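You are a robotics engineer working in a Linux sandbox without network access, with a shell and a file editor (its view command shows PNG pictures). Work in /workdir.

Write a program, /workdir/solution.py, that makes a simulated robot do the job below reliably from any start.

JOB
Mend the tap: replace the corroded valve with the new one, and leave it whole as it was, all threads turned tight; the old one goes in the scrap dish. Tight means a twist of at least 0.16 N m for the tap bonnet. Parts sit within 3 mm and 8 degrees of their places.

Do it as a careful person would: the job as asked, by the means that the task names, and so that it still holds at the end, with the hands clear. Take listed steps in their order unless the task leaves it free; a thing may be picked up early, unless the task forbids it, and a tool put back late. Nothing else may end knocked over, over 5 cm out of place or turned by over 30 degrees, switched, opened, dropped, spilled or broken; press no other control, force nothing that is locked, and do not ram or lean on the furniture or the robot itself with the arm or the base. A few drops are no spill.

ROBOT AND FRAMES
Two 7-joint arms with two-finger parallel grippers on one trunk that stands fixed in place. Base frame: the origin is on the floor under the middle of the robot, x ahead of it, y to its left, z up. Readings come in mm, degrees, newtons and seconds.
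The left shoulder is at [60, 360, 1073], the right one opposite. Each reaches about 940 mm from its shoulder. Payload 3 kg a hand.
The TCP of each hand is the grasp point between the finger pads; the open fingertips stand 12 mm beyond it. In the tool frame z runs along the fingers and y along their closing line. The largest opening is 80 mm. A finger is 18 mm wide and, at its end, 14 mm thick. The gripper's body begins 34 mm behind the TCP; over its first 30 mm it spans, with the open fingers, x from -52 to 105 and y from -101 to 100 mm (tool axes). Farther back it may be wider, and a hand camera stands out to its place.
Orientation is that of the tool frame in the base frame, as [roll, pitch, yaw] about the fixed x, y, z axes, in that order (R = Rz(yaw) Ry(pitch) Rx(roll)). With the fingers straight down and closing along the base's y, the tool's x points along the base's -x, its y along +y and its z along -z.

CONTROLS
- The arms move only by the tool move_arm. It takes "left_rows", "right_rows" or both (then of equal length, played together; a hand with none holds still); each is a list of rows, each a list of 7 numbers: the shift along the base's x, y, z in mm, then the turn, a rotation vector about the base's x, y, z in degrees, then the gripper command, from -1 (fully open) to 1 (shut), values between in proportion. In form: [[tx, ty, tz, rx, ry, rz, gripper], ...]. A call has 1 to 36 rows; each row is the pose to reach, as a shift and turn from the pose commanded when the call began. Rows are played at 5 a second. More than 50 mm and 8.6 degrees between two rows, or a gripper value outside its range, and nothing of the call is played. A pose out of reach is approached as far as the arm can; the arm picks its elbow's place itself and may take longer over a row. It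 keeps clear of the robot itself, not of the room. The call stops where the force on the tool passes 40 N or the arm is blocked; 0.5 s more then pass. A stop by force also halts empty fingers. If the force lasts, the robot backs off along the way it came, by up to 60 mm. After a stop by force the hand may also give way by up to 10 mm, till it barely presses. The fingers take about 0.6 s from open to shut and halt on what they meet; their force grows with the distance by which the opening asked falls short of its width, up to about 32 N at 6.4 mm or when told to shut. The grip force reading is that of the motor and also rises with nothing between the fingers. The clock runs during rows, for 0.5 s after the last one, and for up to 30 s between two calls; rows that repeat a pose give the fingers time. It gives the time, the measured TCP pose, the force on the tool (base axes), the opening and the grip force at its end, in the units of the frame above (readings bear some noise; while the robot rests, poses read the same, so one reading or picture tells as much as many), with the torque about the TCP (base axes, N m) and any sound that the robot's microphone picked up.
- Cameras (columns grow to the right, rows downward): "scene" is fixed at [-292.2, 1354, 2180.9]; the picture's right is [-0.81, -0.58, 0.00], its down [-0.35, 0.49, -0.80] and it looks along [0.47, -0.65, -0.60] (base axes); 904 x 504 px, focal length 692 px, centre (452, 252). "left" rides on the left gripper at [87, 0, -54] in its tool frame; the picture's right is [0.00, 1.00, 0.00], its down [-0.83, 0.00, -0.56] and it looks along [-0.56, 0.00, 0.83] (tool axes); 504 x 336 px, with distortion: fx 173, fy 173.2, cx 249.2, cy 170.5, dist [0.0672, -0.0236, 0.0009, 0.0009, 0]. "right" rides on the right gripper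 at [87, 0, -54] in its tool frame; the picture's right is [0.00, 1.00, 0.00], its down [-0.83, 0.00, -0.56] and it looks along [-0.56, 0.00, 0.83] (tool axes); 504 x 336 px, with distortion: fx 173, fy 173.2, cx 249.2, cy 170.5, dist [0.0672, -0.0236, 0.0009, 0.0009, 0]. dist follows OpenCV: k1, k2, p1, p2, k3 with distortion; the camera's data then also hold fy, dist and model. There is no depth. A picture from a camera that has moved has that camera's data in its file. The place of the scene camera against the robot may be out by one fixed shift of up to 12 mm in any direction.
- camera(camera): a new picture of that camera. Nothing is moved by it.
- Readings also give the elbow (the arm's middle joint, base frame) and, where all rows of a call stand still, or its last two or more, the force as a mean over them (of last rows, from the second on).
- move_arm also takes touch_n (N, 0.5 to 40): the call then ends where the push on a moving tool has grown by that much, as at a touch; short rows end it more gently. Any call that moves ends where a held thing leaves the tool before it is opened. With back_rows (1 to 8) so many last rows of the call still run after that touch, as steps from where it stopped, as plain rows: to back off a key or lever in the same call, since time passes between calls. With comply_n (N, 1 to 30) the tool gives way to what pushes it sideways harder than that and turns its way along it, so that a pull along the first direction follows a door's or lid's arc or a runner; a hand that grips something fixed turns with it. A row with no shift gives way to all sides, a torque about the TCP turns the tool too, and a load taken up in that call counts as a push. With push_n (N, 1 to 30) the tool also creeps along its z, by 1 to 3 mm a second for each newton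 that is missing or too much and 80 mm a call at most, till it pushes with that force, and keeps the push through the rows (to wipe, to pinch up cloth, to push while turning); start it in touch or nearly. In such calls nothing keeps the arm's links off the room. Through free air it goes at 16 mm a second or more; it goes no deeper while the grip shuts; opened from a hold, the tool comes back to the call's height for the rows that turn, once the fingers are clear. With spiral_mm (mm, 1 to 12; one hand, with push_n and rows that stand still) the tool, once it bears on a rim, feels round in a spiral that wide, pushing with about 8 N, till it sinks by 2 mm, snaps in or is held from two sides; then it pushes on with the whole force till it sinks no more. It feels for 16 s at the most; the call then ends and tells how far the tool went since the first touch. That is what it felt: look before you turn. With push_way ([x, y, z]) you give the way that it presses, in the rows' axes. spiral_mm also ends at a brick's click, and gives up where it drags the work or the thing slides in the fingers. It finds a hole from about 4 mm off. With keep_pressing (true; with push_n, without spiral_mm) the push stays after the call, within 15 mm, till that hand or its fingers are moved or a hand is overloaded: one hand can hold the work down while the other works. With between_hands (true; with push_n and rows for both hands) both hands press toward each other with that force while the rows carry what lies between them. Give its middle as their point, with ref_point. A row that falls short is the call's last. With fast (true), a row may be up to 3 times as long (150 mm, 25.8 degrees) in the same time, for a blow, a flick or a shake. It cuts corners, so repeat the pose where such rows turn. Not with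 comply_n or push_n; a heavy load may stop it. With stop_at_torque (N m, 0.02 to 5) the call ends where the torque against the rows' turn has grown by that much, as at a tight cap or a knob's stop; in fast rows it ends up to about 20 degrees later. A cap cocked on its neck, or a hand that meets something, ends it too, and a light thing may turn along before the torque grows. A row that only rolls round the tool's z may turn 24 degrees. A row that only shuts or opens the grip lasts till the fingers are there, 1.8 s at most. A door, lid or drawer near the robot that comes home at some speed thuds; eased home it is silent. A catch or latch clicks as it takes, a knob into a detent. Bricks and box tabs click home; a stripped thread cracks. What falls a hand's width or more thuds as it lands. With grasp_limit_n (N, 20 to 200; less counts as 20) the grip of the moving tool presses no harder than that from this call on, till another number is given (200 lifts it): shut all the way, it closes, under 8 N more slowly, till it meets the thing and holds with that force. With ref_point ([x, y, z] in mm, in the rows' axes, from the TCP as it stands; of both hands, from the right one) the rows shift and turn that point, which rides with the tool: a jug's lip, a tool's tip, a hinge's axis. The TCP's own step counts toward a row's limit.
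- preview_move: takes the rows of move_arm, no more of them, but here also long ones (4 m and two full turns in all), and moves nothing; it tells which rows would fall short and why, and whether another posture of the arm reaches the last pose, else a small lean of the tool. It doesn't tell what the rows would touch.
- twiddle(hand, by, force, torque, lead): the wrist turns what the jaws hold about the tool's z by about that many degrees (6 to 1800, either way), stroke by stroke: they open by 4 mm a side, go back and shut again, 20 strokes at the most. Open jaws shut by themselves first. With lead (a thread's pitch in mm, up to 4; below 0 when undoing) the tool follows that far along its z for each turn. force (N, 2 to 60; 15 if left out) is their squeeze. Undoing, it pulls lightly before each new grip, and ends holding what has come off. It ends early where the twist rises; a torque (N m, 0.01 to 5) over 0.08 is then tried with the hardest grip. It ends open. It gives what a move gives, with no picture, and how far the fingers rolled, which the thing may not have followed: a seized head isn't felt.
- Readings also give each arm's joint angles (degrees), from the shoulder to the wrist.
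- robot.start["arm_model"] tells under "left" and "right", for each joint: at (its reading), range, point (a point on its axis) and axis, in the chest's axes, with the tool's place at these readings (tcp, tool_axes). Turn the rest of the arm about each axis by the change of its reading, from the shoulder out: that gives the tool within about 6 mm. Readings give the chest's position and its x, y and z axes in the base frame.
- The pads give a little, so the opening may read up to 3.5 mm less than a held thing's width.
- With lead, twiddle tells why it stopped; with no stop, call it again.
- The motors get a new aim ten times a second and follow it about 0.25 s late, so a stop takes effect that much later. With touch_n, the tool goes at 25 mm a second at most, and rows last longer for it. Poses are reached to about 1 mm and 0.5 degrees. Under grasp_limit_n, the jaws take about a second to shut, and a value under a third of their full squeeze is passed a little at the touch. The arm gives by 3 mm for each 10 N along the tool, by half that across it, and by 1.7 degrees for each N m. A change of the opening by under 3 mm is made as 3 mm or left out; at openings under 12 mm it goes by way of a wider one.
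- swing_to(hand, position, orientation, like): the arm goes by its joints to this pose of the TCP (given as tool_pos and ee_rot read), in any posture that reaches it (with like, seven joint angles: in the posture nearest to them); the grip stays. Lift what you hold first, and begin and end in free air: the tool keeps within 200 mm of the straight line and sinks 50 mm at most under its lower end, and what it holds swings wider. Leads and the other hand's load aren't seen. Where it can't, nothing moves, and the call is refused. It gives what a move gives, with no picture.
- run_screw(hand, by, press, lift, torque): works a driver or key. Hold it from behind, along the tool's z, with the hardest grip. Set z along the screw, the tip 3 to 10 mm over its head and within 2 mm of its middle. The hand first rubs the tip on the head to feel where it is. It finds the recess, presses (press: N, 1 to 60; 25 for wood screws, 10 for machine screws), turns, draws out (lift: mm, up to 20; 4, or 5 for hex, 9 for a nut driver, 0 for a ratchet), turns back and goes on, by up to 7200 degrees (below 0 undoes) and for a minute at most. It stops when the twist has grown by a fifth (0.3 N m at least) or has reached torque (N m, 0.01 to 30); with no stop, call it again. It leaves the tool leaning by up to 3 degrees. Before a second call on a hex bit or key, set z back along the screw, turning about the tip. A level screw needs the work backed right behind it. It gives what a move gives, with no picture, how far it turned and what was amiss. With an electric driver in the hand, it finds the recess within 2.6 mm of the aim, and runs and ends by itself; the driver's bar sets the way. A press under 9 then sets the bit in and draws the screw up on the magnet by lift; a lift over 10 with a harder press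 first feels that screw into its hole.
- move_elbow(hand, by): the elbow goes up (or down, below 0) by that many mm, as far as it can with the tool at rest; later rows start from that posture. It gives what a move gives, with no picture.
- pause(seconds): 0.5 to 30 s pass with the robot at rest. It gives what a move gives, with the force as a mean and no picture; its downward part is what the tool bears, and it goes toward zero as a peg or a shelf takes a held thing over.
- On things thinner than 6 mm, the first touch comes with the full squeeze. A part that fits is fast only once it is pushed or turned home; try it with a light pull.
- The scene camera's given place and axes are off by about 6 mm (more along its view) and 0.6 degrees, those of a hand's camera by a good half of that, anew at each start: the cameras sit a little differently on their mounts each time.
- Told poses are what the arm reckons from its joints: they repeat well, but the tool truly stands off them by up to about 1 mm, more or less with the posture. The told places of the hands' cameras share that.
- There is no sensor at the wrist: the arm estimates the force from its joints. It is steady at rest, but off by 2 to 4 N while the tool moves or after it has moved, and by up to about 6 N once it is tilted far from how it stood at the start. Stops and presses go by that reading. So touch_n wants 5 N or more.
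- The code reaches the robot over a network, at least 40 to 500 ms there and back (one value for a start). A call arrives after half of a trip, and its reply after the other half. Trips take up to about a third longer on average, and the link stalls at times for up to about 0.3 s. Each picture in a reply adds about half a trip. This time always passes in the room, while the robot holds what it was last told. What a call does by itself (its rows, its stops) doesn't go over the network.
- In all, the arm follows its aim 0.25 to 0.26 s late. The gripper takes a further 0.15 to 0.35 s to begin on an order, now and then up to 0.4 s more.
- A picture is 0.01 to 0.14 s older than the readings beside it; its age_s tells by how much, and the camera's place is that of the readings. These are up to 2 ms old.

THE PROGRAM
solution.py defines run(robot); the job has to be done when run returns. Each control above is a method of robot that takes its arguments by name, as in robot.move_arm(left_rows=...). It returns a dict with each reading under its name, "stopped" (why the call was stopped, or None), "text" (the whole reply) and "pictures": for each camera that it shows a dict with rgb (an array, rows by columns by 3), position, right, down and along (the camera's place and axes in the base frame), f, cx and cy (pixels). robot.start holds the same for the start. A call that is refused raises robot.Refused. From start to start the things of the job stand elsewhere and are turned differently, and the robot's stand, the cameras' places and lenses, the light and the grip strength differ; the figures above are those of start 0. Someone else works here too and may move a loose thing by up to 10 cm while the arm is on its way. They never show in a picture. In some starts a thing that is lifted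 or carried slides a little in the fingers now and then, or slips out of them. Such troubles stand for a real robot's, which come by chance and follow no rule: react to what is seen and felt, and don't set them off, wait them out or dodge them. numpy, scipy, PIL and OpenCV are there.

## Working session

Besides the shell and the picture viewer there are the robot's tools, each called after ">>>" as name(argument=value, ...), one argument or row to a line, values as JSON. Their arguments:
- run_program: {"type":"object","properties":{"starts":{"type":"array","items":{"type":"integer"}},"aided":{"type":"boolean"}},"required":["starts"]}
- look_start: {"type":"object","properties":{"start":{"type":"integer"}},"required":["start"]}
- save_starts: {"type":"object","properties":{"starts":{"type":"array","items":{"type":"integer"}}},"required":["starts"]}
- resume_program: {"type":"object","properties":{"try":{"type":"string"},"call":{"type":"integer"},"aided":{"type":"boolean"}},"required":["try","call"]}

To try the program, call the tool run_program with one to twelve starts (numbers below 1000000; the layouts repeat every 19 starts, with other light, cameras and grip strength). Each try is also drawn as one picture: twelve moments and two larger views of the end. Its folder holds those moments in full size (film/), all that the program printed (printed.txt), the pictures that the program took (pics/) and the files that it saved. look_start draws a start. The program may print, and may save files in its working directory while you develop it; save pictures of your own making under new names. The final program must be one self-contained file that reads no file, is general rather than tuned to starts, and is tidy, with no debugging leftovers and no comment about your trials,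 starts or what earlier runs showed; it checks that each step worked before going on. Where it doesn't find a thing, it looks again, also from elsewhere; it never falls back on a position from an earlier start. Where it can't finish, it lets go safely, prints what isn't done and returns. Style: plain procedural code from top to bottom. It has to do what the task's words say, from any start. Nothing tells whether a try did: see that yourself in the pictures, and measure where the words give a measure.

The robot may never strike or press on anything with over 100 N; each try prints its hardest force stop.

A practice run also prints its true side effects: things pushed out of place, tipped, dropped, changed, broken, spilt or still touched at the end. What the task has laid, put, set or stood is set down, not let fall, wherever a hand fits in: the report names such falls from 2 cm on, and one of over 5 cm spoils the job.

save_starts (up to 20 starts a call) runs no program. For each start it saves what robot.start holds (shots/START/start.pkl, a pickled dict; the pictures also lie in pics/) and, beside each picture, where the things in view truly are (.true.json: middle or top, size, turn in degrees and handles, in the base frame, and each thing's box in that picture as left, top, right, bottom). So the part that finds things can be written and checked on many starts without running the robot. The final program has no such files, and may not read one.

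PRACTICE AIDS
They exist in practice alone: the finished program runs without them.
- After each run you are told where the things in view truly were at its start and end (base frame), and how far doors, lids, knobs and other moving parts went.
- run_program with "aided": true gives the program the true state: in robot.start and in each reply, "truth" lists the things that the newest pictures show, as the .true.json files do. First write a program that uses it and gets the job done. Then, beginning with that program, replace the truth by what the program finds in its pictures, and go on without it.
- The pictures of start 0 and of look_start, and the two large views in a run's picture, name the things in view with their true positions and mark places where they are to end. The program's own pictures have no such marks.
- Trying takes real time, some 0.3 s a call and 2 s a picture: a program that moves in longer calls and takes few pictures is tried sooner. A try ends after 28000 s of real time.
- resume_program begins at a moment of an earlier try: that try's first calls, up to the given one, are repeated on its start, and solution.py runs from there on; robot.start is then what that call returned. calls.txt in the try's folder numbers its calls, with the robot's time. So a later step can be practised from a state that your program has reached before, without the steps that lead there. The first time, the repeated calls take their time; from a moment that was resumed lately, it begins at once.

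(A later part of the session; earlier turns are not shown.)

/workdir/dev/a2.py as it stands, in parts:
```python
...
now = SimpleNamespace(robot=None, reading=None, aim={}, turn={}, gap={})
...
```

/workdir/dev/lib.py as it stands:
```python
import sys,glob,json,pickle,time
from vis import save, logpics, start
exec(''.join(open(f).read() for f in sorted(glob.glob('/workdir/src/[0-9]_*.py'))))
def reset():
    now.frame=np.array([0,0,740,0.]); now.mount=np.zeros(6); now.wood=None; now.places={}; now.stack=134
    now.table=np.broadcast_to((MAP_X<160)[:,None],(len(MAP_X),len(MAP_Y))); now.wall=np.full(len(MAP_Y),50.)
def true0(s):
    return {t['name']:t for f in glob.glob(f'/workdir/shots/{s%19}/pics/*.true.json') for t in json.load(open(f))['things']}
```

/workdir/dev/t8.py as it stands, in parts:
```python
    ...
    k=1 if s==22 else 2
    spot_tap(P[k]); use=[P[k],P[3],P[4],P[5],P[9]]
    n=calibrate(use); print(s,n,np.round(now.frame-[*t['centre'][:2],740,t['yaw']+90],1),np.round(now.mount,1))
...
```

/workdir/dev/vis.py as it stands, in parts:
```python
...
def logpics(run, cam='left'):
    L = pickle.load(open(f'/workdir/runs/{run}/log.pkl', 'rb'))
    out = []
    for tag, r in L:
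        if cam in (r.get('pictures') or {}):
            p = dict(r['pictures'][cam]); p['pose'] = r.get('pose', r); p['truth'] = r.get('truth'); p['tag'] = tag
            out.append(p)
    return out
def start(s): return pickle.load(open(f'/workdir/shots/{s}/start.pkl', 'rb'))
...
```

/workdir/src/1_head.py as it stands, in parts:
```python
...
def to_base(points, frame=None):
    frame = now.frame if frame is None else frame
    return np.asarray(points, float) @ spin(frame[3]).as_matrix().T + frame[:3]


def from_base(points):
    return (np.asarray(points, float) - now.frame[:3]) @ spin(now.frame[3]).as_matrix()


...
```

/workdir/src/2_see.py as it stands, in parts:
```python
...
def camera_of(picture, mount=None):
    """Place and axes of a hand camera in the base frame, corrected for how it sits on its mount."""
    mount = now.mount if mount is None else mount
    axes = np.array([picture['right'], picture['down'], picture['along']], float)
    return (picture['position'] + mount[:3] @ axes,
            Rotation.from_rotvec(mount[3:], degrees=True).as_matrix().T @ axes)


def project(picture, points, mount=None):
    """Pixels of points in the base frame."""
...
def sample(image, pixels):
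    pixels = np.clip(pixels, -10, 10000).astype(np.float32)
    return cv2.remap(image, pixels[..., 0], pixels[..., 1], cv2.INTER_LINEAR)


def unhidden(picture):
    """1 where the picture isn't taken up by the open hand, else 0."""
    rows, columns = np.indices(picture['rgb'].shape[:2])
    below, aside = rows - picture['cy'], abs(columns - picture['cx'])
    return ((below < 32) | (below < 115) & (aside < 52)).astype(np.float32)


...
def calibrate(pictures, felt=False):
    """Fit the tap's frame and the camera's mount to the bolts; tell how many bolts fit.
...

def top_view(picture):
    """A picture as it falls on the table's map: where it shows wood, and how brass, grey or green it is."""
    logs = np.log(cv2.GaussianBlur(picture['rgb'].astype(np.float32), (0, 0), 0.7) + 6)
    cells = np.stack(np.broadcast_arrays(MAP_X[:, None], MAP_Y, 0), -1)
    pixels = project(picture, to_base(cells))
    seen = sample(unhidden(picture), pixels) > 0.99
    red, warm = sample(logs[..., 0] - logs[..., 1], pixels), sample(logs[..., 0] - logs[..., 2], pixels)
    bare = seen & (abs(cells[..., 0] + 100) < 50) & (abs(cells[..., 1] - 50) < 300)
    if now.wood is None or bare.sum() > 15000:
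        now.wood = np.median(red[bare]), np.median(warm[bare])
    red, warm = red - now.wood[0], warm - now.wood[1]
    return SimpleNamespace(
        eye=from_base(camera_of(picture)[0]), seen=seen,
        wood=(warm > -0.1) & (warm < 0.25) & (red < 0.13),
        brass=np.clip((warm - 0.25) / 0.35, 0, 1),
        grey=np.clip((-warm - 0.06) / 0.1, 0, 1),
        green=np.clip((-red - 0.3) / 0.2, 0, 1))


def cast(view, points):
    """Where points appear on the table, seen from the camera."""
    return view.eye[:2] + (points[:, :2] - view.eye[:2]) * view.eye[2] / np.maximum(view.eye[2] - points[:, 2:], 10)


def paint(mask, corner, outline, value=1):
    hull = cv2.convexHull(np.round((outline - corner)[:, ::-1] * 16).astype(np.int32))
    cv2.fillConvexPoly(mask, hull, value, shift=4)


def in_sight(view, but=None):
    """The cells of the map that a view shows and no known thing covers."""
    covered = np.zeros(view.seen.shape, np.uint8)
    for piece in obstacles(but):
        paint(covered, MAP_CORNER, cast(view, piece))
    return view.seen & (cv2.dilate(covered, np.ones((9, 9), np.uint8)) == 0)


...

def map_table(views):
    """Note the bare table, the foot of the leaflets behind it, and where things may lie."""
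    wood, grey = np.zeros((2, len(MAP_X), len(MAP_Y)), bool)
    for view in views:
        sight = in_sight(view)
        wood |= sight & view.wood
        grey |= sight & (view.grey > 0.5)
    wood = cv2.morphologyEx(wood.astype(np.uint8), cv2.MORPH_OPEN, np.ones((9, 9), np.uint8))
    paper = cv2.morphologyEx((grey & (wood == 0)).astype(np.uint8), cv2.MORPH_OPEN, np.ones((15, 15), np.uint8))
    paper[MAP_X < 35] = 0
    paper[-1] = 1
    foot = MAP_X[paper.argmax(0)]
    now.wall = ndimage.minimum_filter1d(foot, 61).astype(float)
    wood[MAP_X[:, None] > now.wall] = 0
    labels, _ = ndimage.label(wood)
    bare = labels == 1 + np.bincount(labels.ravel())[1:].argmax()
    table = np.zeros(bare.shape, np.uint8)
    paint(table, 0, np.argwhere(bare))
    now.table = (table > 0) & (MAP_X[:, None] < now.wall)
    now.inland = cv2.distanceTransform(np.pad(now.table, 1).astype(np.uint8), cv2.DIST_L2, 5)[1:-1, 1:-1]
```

View /workdir/pics/a.png

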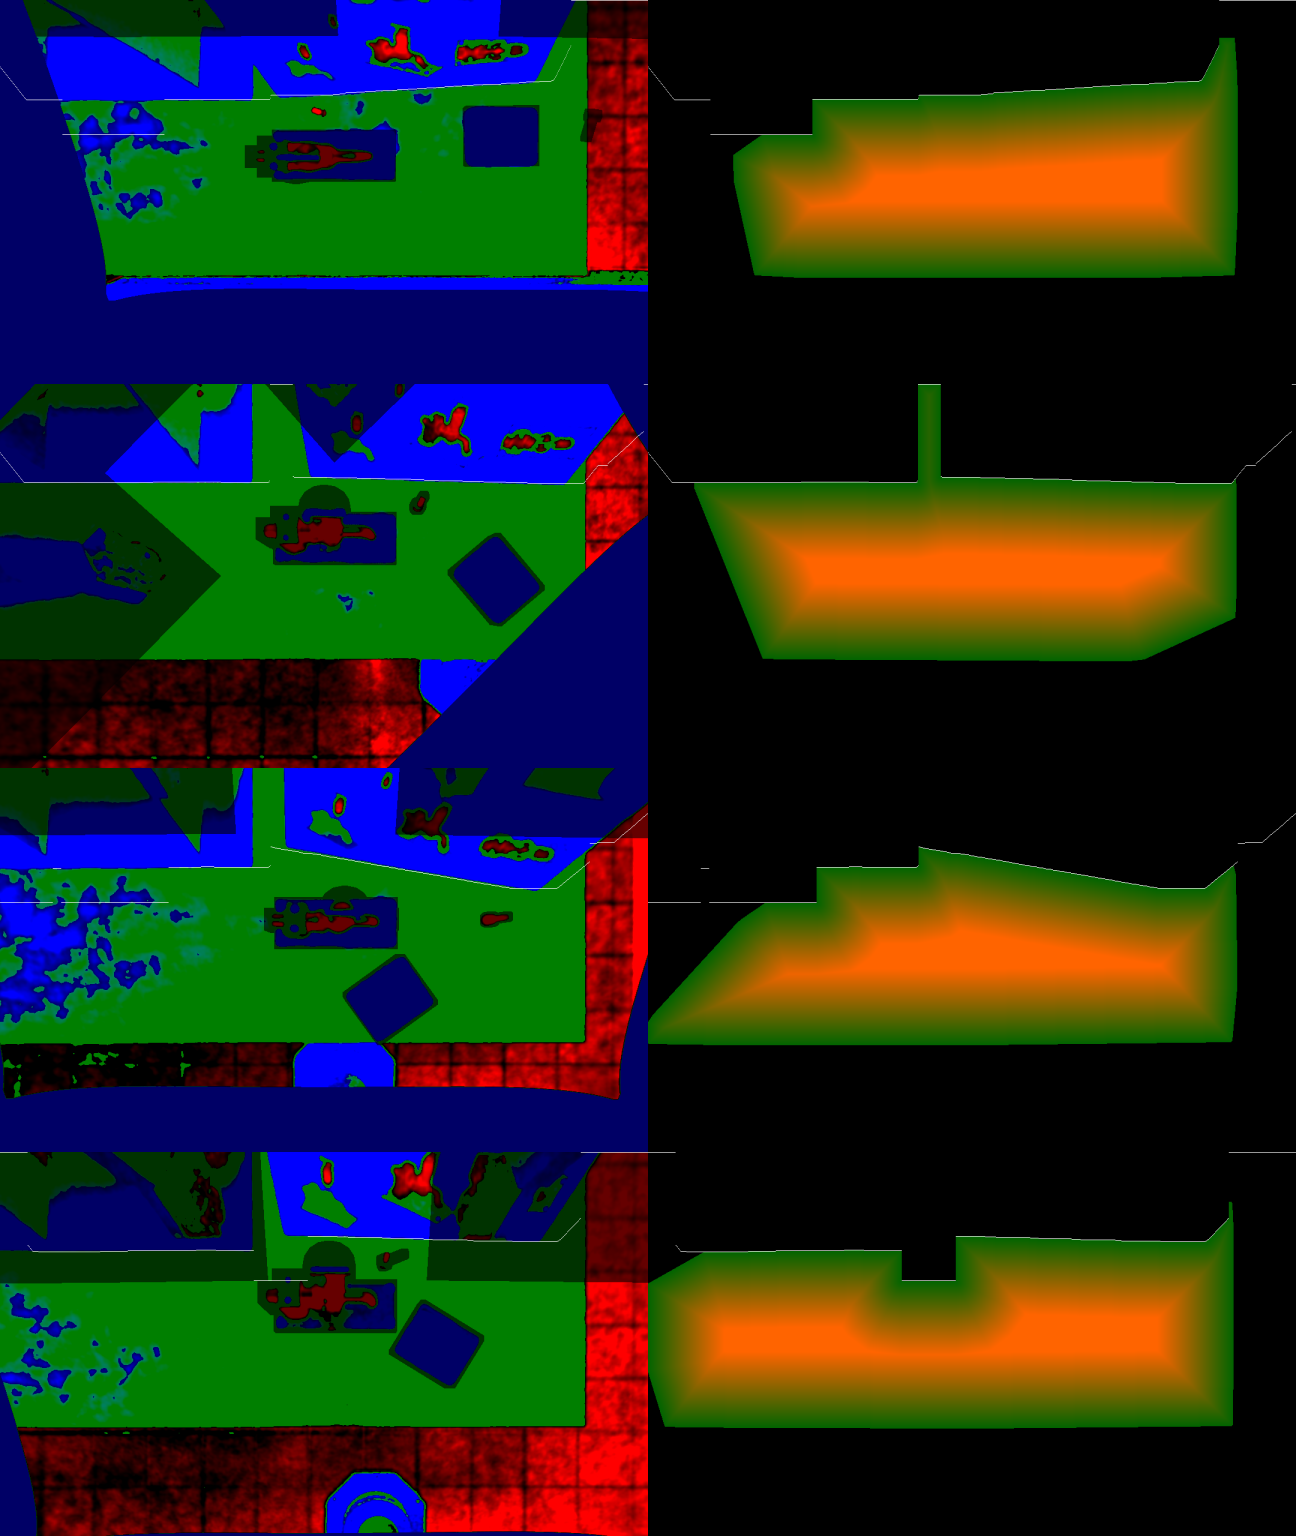

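```bash
cd /workdir/dev; cat > t9.py <<'E'
from lib import *
sets=[(s,start(s)['pictures']['left']) for s in range(19) if s not in (3,12)]+[(s,logpics(f'016_start{s}')[4]) for s in (22,23,31,36)]
for s,p in sets:
    reset(); T=true0(s); t=T['tap bonnet']; now.frame=np.array([*t['centre'][:2],740,t['yaw']+90]); calibrate([p])
    L=np.log(cv2.GaussianBlur(p['rgb'].astype(np.float32),(0,0),.7)+6); W=L[...,0]-L[...,2]; U=unhidden(p)
    def at(P):
        px=project(p,to_base(P))[None]; ok=sample(U,px)[0]>.99
        return sample(W,px)[0][ok],sample(L[...,2],px)[0][ok]
    w,b=at(box(np.arange(-150,-50,3),np.arange(-250,350,3),(0,))); w0,b0=np.median(w),np.median(b)
    g,gb=at(box(np.arange(-170,50,3),np.arange(130,500,3),(0,))); k=g<np.percentile(g,3)
    pl,plb=at(box((-32,-29,-26),np.arange(-70,40,3),(10,)))
    pa,pab=at(box(np.arange(95,110,3),np.arange(170,400,3),(0,)))
    d=T.get('scrap dish'); di,dib=at(from_base(np.array(d['centre'])+box(range(-20,20,4),range(-20,20,4),(0,)))) if d else ([9],[9])
    print(s,'wood %.2f blue %3.0f | glare %.2f %+.2f | plate %.2f %+.2f | paper %.2f %+.2f | dish %.2f %+.2f | hi %.2f'%(w0,np.exp(b0),np.median(g[k])-w0,np.median(gb[k])-b0,np.median(pl)-w0,np.median(plb)-b0,np.median(pa)-w0,np.median(pab)-b0,np.median(di)-w0,np.median(dib)-b0,np.percentile(g,98)-w0))
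E
python t9.py 2>&1 | grep wood
```

```text
0 wood 0.30 blue 157 | glare -0.03 +0.05 | plate -0.16 -0.40 | paper -0.21 +0.37 | dish -0.28 +0.28 | hi 0.07
1 wood 0.46 blue 109 | glare -0.09 +0.16 | plate -0.26 -0.40 | paper -0.34 +0.64 | dish -0.38 +0.40 | hi 0.04
2 wood 0.38 blue 122 | glare -0.05 +0.11 | plate -0.26 -0.33 | paper -0.30 +0.57 | dish -0.37 +0.25 | hi 0.05
4 wood 0.39 blue 131 | glare -0.03 +0.06 | plate -0.20 -0.30 | paper -0.25 +0.45 | dish -0.30 +0.16 | hi 0.11
5 wood 0.40 blue 102 | glare -0.05 -0.01 | plate -0.30 -0.17 | paper -0.29 +0.63 | dish -0.39 +0.40 | hi 0.06
6 wood 0.32 blue 141 | glare -0.04 +0.11 | plate -0.18 -0.34 | paper -0.24 +0.48 | dish -0.29 +0.15 | hi 0.06
7 wood 0.28 blue 125 | glare -0.10 +0.20 | plate -0.26 -0.37 | paper -0.31 +0.63 | dish -0.37 +0.34 | hi 0.06
8 wood 0.48 blue 102 | glare -0.05 +0.09 | plate -0.23 -0.53 | paper -0.32 +0.53 | dish -0.37 +0.29 | hi 0.07
9 wood 0.42 blue 133 | glare -0.07 +0.13 | plate -0.25 -0.28 | paper -0.36 +0.58 | dish -0.36 +0.36 | hi 0.06
10 wood 0.44 blue 122 | glare -0.05 +0.06 | plate -0.23 -0.52 | paper -0.29 +0.46 | dish -0.36 +0.28 | hi 0.05
11 wood 0.37 blue 103 | glare -0.03 +0.06 | plate -0.23 -0.40 | paper -0.24 +0.39 | dish -0.34 +0.30 | hi 0.07
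13 wood 0.45 blue 117 | glare -0.12 +0.24 | plate -0.26 -0.44 | paper -0.36 +0.65 | dish -0.39 +0.35 | hi 0.02
14 wood 0.46 blue 116 | glare -0.08 +0.16 | plate -0.28 -0.20 | paper -0.32 +0.58 | dish -0.38 +0.38 | hi 0.05
15 wood 0.54 blue  99 | glare -0.12 +0.22 | plate -0.26 -0.26 | paper -0.35 +0.59 | dish -0.38 +0.31 | hi 0.06
16 wood 0.30 blue 141 | glare -0.07 +0.14 | plate -0.17 -0.43 | paper -0.21 +0.37 | dish -0.29 +0.27 | hi 0.08
17 wood 0.45 blue  92 | glare -0.09 +0.20 | plate -0.24 -0.41 | paper -0.34 +0.61 | dish -0.37 +0.31 | hi 0.06
18 wood 0.29 blue  99 | glare -0.06 +0.15 | plate -0.31 -0.17 | paper -0.29 +0.67 | dish -0.39 +0.41 | hi 0.05
22 wood 0.42 blue 118 | glare -0.17 +0.34 | plate -0.29 -0.35 | paper -0.33 +0.65 | dish -0.38 +0.37 | hi 0.00
23 wood 0.39 blue  94 | glare -0.06 +0.24 | plate -0.30 -0.30 | paper -0.29 +0.78 | dish -0.38 +0.44 | hi 0.03
31 wood 0.30 blue 149 | glare -0.18 +0.34 | plate -0.23 -0.37 | paper -0.30 +0.55 | dish 8.70 +4.00 | hi -0.01
36 wood 0.44 blue 112 | glare -0.16 +0.23 | plate -0.19 -0.38 | paper -0.33 +0.60 | dish -0.33 +0.44 | hi 0.02
```

```bash
cd /workdir/src; python - <<'E'
s=open('2_see.py').read()
a=s.index("def top_view(picture):"); b=s.index("def cast(view")
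s=s[:a]+'''def top_view(picture):
    """A picture as it falls on the table's map: where it shows wood or paper, and how brass, grey or green it is."""
    logs = np.log(cv2.GaussianBlur(picture['rgb'].astype(np.float32), (0, 0), 0.7) + 6)
    x, y, z = np.broadcast_arrays(MAP_X[:, None], MAP_Y, 0)
    pixels = project(picture, to_base(np.stack([x, y, z], -1)))
    seen = sample(unhidden(picture), pixels) > 0.99
    red, warm = sample(logs[..., 0] - logs[..., 1], pixels), sample(logs[..., 0] - logs[..., 2], pixels)

    # Colours are judged against the wood in front of the tap and the grey of its plate.
    bare = seen & (abs(x + 100) < 50) & (abs(y - 50) < 300)
    if now.wood is None or bare.sum() > 15000:
        now.wood = np.median(red[bare]), np.median(warm[bare])
    red, warm = red - now.wood[0], warm - now.wood[1]
    if now.neutral is None:
        now.neutral = min(np.median(warm[(abs(x + 29) < 5) & (abs(y + 15) < 55)]), -0.15)
    wood = seen & (warm > 0.6 * now.neutral) & (warm < 0.25) & (red < 0.13)

    # Glare makes the wood paler and deep shade makes it warmer, so things are set against the wood near them.
    weight = wood.astype(np.float32)
    near = cv2.blur(warm * weight, (61, 61)) / (cv2.blur(weight, (61, 61)) + 0.02)
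    return SimpleNamespace(
        eye=from_base(camera_of(picture)[0]), seen=seen, wood=wood, paper=warm < 0.8 * now.neutral,
        brass=np.clip((warm - near - 0.1) / 0.3, 0, 1),
        grey=np.clip(((warm - near) / (now.neutral - near) - 0.3) / 0.35, 0, 1),
        green=np.clip((-red - 0.3) / 0.2, 0, 1))


'''+s[b:]
a=s.index("def map_table(views):")
s=s[:a]+'''def map_table(views):
    """Note the table top, the floor beside it, and the foot of the leaflets that stand at its back."""
    def opened(mask, size):
        return cv2.morphologyEx(mask.astype(np.uint8), cv2.MORPH_OPEN, np.ones(size, np.uint8)) > 0

    sights = [in_sight(view) for view in views]
    wood = opened(np.any([view.wood & sight for view, sight in zip(views, sights)], 0), (9, 9))
    paper = opened(np.any([view.paper & sight for view, sight in zip(views, sights)], 0) & ~wood, (21, 61))
    paper[MAP_X < 40] = False
    paper[-1] = True
    now.wall = ndimage.minimum_filter1d(MAP_X[paper.argmax(0)], 61)
    ahead = MAP_X[:, None] < now.wall
    labels, _ = ndimage.label(wood & ahead)
    table = np.zeros(wood.shape, np.uint8)
    paint(table, 0, np.argwhere(labels == 1 + np.bincount(labels.ravel())[1:].argmax()))
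    now.inland = ndimage.distance_transform_edt(np.pad(table, 1))[1:-1, 1:-1]
    now.table = (now.inland > 4) & ahead
    now.floor = ~now.table & (MAP_X[:, None] < now.wall - 10)

'''
s=s.replace("return view.seen & (cv2.dilate(covered, np.ones((9, 9), np.uint8)) == 0)","return view.seen & ~now.floor & (cv2.dilate(covered, np.ones((9, 9), np.uint8)) == 0)")
s=s.replace('"""The cells of the map that a view shows and no known thing covers."""','"""The cells of the map that a view shows, without the floor and what known things cover."""')
open('2_see.py','w').write(s)
E
cd ../dev; sed -i 's/now.wood=None;/now.wood=None; now.neutral=None; now.floor=np.zeros((len(MAP_X),len(MAP_Y)),bool);/' lib.py; sed -i 's/use=\[P\[k\],P\[3\],P\[4\]/use=[P[3],P[k],P[4]/' t8.py; python t8.py | grep -v "^t " | cut -c1-90
```

```text
22 25 [-0.8 -0.4  0.8 -0.1] [-0.3  0.2  1.4 -0.1  0.3  0.2]
22 25 [-0.8 -0.4  0.  -0.2] [-0.2 -0.3  2.  -0.1  0.3  0.2]
   scrap dish 0.94 (array([-0.5, -1.2]), array([90.,  0.])) 0.1s
   scrap dish 0.95 (array([-2. , -1.7]), array([90.,  0.])) 0.1s
   scrap dish 0.86 (array([ 0.7, -4.9]), array([92.,  0.])) 0.1s
   scrap dish 0.75 (array([122.7, 114.3]), array([98.,  0.])) 0.1s
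   scrap dish 0.93 (array([-1.2, -5.9]), array([89.,  0.])) 0.1s
   new valve 0.00 None 0.0s
   new valve 0.62 (array([-1. , -1.6]), array([0., 0.])) 0.0s
   new valve 0.00 None 0.0s
   new valve 0.00 None 0.0s
   new valve 0.68 (array([-1.4, -0.1]), array([0., 0.])) 0.0s
23 24 [0.2 0.2 0.  0. ] [ 0.1 -0.5  2.7 -0.2  0.3  0.1]
23 24 [0.2 0.2 0.  0. ] [ 0.1 -0.5  2.7 -0.2  0.3  0.1]
   scrap dish 0.92 (array([-0.3, -0.6]), array([40.,  0.])) 0.1s
   scrap dish 0.96 (array([ 0.4, -1.8]), array([40.,  0.])) 0.1s
   scrap dish 0.48 (array([ 15.5, -11.6]), array([112.,   0.])) 0.1s
   scrap dish 0.76 (array([269.7, -34.6]), array([89.,  0.])) 0.1s
   scrap dish 0.85 (array([-4.1, -2.8]), array([41.,  0.])) 0.1s
   new valve 0.84 (array([0.2, 1. ]), array([0., 0.])) 0.1s
   new valve 0.51 (array([-1.3,  3. ]), array([0., 0.])) 0.0s
   new valve 0.89 (array([ 0.9, -0.4]), array([0., 0.])) 0.0s
   new valve 0.89 (array([0.5, 1.2]), array([0., 0.])) 0.0s
   new valve 0.33 (array([ -5.9, -14.9]), array([90., 97.])) 0.0s
31 25 [-1.1 -0.3  1.   0.1] [ 0.9  1.8  4.4 -0.1  0.2  0. ]
31 25 [-1.1 -0.3  0.   0.2] [ 0.8  1.1  5.1 -0.1  0.2  0. ]
   scrap dish 0.86 (array([257.2, 473.6]), array([91.,  0.])) 0.1s
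   scrap dish 0.94 (array([-1.2, -1.9]), array([124.,   0.])) 0.1s
   scrap dish 0.64 (array([ 213.3, -210.4]), array([112.,   0.])) 0.1s
   scrap dish 0.74 (array([277.7,  25.3]), array([3., 0.])) 0.1s
   scrap dish 0.79 (array([276.3,  14.2]), array([-10.,   0.])) 0.1s
   new valve 0.88 (array([-0.1,  0.7]), array([0., 0.])) 0.0s
   new valve 0.84 (array([-0.5,  1. ]), array([0., 0.])) 0.0s
   new valve 0.88 (array([-0.4,  0.7]), array([0., 0.])) 0.0s
   new valve 0.00 None 0.0s
   new valve 0.83 (array([-0.9, -1.3]), array([0., 0.])) 0.1s
36 24 [-1.   0.3  0.7 -0.1] [-3.1  0.5  5.   0.   0.2 -0. ]
36 24 [-1.   0.3  0.  -0.1] [-3.1  0.   5.5 -0.   0.2 -0. ]
   scrap dish 0.97 (array([-0.1, -0.1]), array([58.,  0.])) 0.1s
   scrap dish 0.97 (array([-0.4, -1.2]), array([58.,  0.])) 0.1s
   scrap dish 0.94 (array([-0.4,  0.2]), array([58.,  0.])) 0.1s
   scrap dish 0.73 (array([214.2,   3.4]), array([97.,  0.])) 0.1s
   scrap dish 0.77 (array([224.1, 112.8]), array([89.,  0.])) 0.1s
   new valve 0.72 (array([-2.4,  0.5]), array([0., 0.])) 0.0s
   new valve 0.26 (array([ 8.6, -5.1]), array([0., 0.])) 0.0s
   new valve 0.83 (array([10.4, -5.5]), array([333.,  97.])) 0.0s
   new valve 0.64 (array([-4.4,  0.8]), array([0., 0.])) 0.0s
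   new valve 0.85 (array([-0.8, -0.7]), array([0., 0.])) 0.0s
```

View /workdir/pics/a.png

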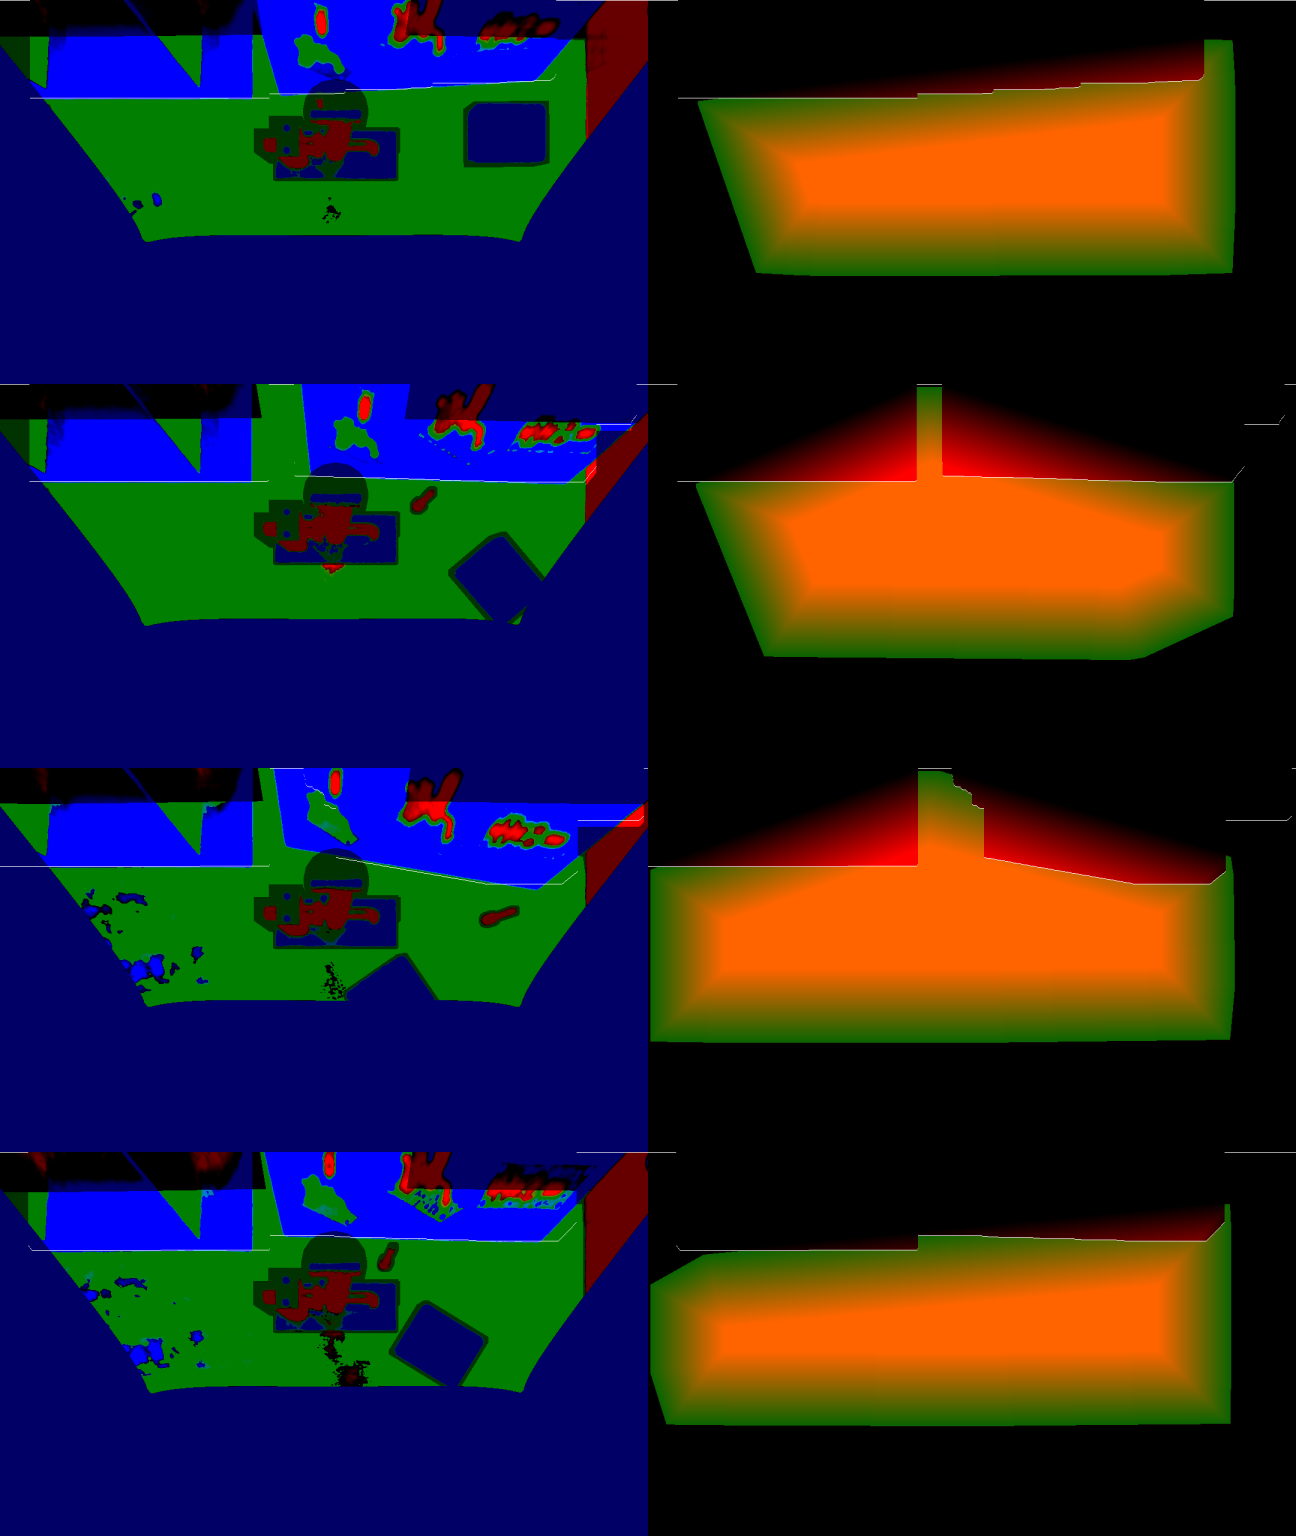

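```bash
cd /workdir && ls -R . | head -80 && cat src/1_head.py
```

```text
.:
dev
pics
runs
shots
solution.py
src
start0

./dev:
a1.py
a2.py
base.py
e1.py
e2.py
e3.py
e4.py
e5.py
e6.py
e7.py
e8.py
lib.py
mont.py
pl.py
t1.py
t2.py
t3.py
t4.py
t5.py
t6.py
t7.py
t8.py
t9.py
vis.py

./pics:
a.png
m_left_0.png
m_right_0.png
m_scene_0.png
m_scene_12.png
m_scene_18.png
m_scene_6.png
z1.png

./runs:
002_start5
003_start5
004_start5
005_start5
006_start3
007_start7
008_start7
009_start7
010_start7
011_start7
012_start7
013_start7
014_start7
015_start7
016_start22
016_start23
016_start31
016_start36
017_start0

./runs/002_start5:
calls.txt
film
film.png
log.pkl
pics
printed.txt
solution.py

./runs/002_start5/film:
00_0s.png
01_0s.png
02_0s.png
03_0s.png
"""Mend the tap: swap the corroded valve for the new one, and put the old one in the scrap dish.

Lengths are in mm and angles in degrees. Unless said otherwise, places are given in the tap's
frame: the origin is on the table under the bonnet, x points away from the table's front edge,
y along the pipe toward the wooden block, and z up. A pose of the hand is [x, y, z, yaw, tilt]:
at yaw 0 the jaws close along y, and a tilt above 0 points the fingers forward.
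"""
import itertools
from types import SimpleNamespace

import cv2
import numpy as np
from scipy import ndimage, optimize
from scipy.spatial.transform import Rotation


# ---------------------------------------------------------------- shapes

def drum(radius, low, high, top_radius=None):
    """Corners of an upright cylinder or cone."""
    angles = np.radians(np.arange(0, 360, 22.5))
    return np.array([[r * np.cos(a), r * np.sin(a), z]
                     for r, z in ((radius, low), (top_radius or radius, high)) for a in angles])


def box(xs, ys, zs):
    """All the points with these coordinates."""
    return np.array(list(itertools.product(xs, ys, zs)), float)


# pieces: convex pieces with their colours. rests: the pitches at which the thing can lie.
# width: the opening that holds it. hold: the height of the TCP over its foot.
# seat: the height of its foot when put on the tap. rims: the heights at which it can catch on the way.
NEW_VALVE = SimpleNamespace(
    name='new valve', pieces=[('brass', drum(8.5, 0, 10)), ('brass', drum(4, 10, 44))],
    rests=(0, 97), height=44, width=8, hold=36, seat=58, rims=(78,))
OLD_VALVE = SimpleNamespace(
    name='corroded valve', pieces=[('green', drum(8.5, 0, 10)), ('green', drum(4, 10, 44))],
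    rests=(0, 97), height=44, width=8, hold=40, seat=58, rims=(78,))
BUSH = SimpleNamespace(
    name='guide bush', pieces=[('grey', drum(8.7, 0, 7)), ('grey', drum(12, 7, 19))],
    rests=(0, 90, 180), height=19, width=24, hold=22.5, seat=71, rims=(102, 78))
BONNET = SimpleNamespace(
    name='bonnet', pieces=[('brass', drum(17.7, 0, 36)), ('brass', drum(9, 36, 52, 5)),
                           ('grey', box((-26, 26), (-6, 6), (52, 64)))],
    rests=(0, 90), height=64, width=12, hold=58, seat=76.3, rims=(102, 90, 78))
DISH = SimpleNamespace(
    name='scrap dish', pieces=[('grey', box((-54, 54), (-44, 44), (0, 22)))], rests=(0,), height=22)
THINGS = (NEW_VALVE, OLD_VALVE, BUSH, BONNET, DISH)

TAP = [box((-38, 38), (-96, 96), (0, 11)), box((-12, 12), (-80, 102), (11, 66)),
       box((-25, 25), (45, 80), (11, 73)), drum(18, 11, 78)]
BOLTS = np.vstack([box((-28, 28), (-88, 88), (11.3,)), box((-14, 14), (62,), (71.3,))])
BOLT_RADII = (5.3, 5.3, 5.3, 5.3, 4.2, 4.2)
TIGHT_TOP = 134          # top of the bonnet's handle when it is screwed home
PITCH = 1.5
TABLE_RANGE = (660, 820)  # heights over the floor at which the table is looked for
TALLEST = 280            # nothing on the table is taller

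# The hand without its fingers, in the tool frame: body, side box, camera and wrist.
HAND = np.vstack([box((-22, 0, 22), np.linspace(-102, 102, 13), (-34,)),
                  box((-32, 32), np.linspace(-102, 102, 13), (-70, -105)),
                  box((-54,), (-16, 0, 16), (-40, -88)),
                  box((50, 70, 90), (-16, 0, 16), (-46,)), box((108,), (-16, 0, 16), (-70,)),
                  drum(90, -110, -150), drum(60, -200, -260)])

# The map of the table has one cell a millimetre.
MAP_X, MAP_Y = np.arange(-380, 260), np.arange(-520, 560)
MAP_CORNER = np.array([MAP_X[0], MAP_Y[0]])

now = SimpleNamespace()


class Stuck(Exception):
    """The job cannot go on."""


def spin(yaw, pitch=0):
    return Rotation.from_euler('ZY', [yaw, pitch], degrees=True)


def heading(yaw):
    return np.array([np.cos(np.radians(yaw)), np.sin(np.radians(yaw))])


def to_base(points, frame=None):
    frame = now.frame if frame is None else frame
    return np.asarray(points, float) @ spin(frame[3]).as_matrix().T + frame[:3]


def from_base(points):
    return (np.asarray(points, float) - now.frame[:3]) @ spin(now.frame[3]).as_matrix()


def placed(thing, place):
    """The pieces of a thing that rests on the table with its middle over place = [x, y, yaw, pitch]."""
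    turn = spin(place[2], place[3]).as_matrix()
    pieces = [(corners - [0, 0, thing.height / 2]) @ turn.T for _, corners in thing.pieces]
    shift = np.array([place[0], place[1], -min(piece[:, 2].min() for piece in pieces)])
    return [piece + shift for piece in pieces]


def obstacles(but=None):
    """The pieces of the tap and of the loose things whose place is known."""
    pieces = TAP + [drum(27 if now.stack > 110 else 13, 78, now.stack)]
    for thing in THINGS:
        if thing is not but and thing.name in now.places:
            pieces += placed(thing, now.places[thing.name])
    return pieces
```

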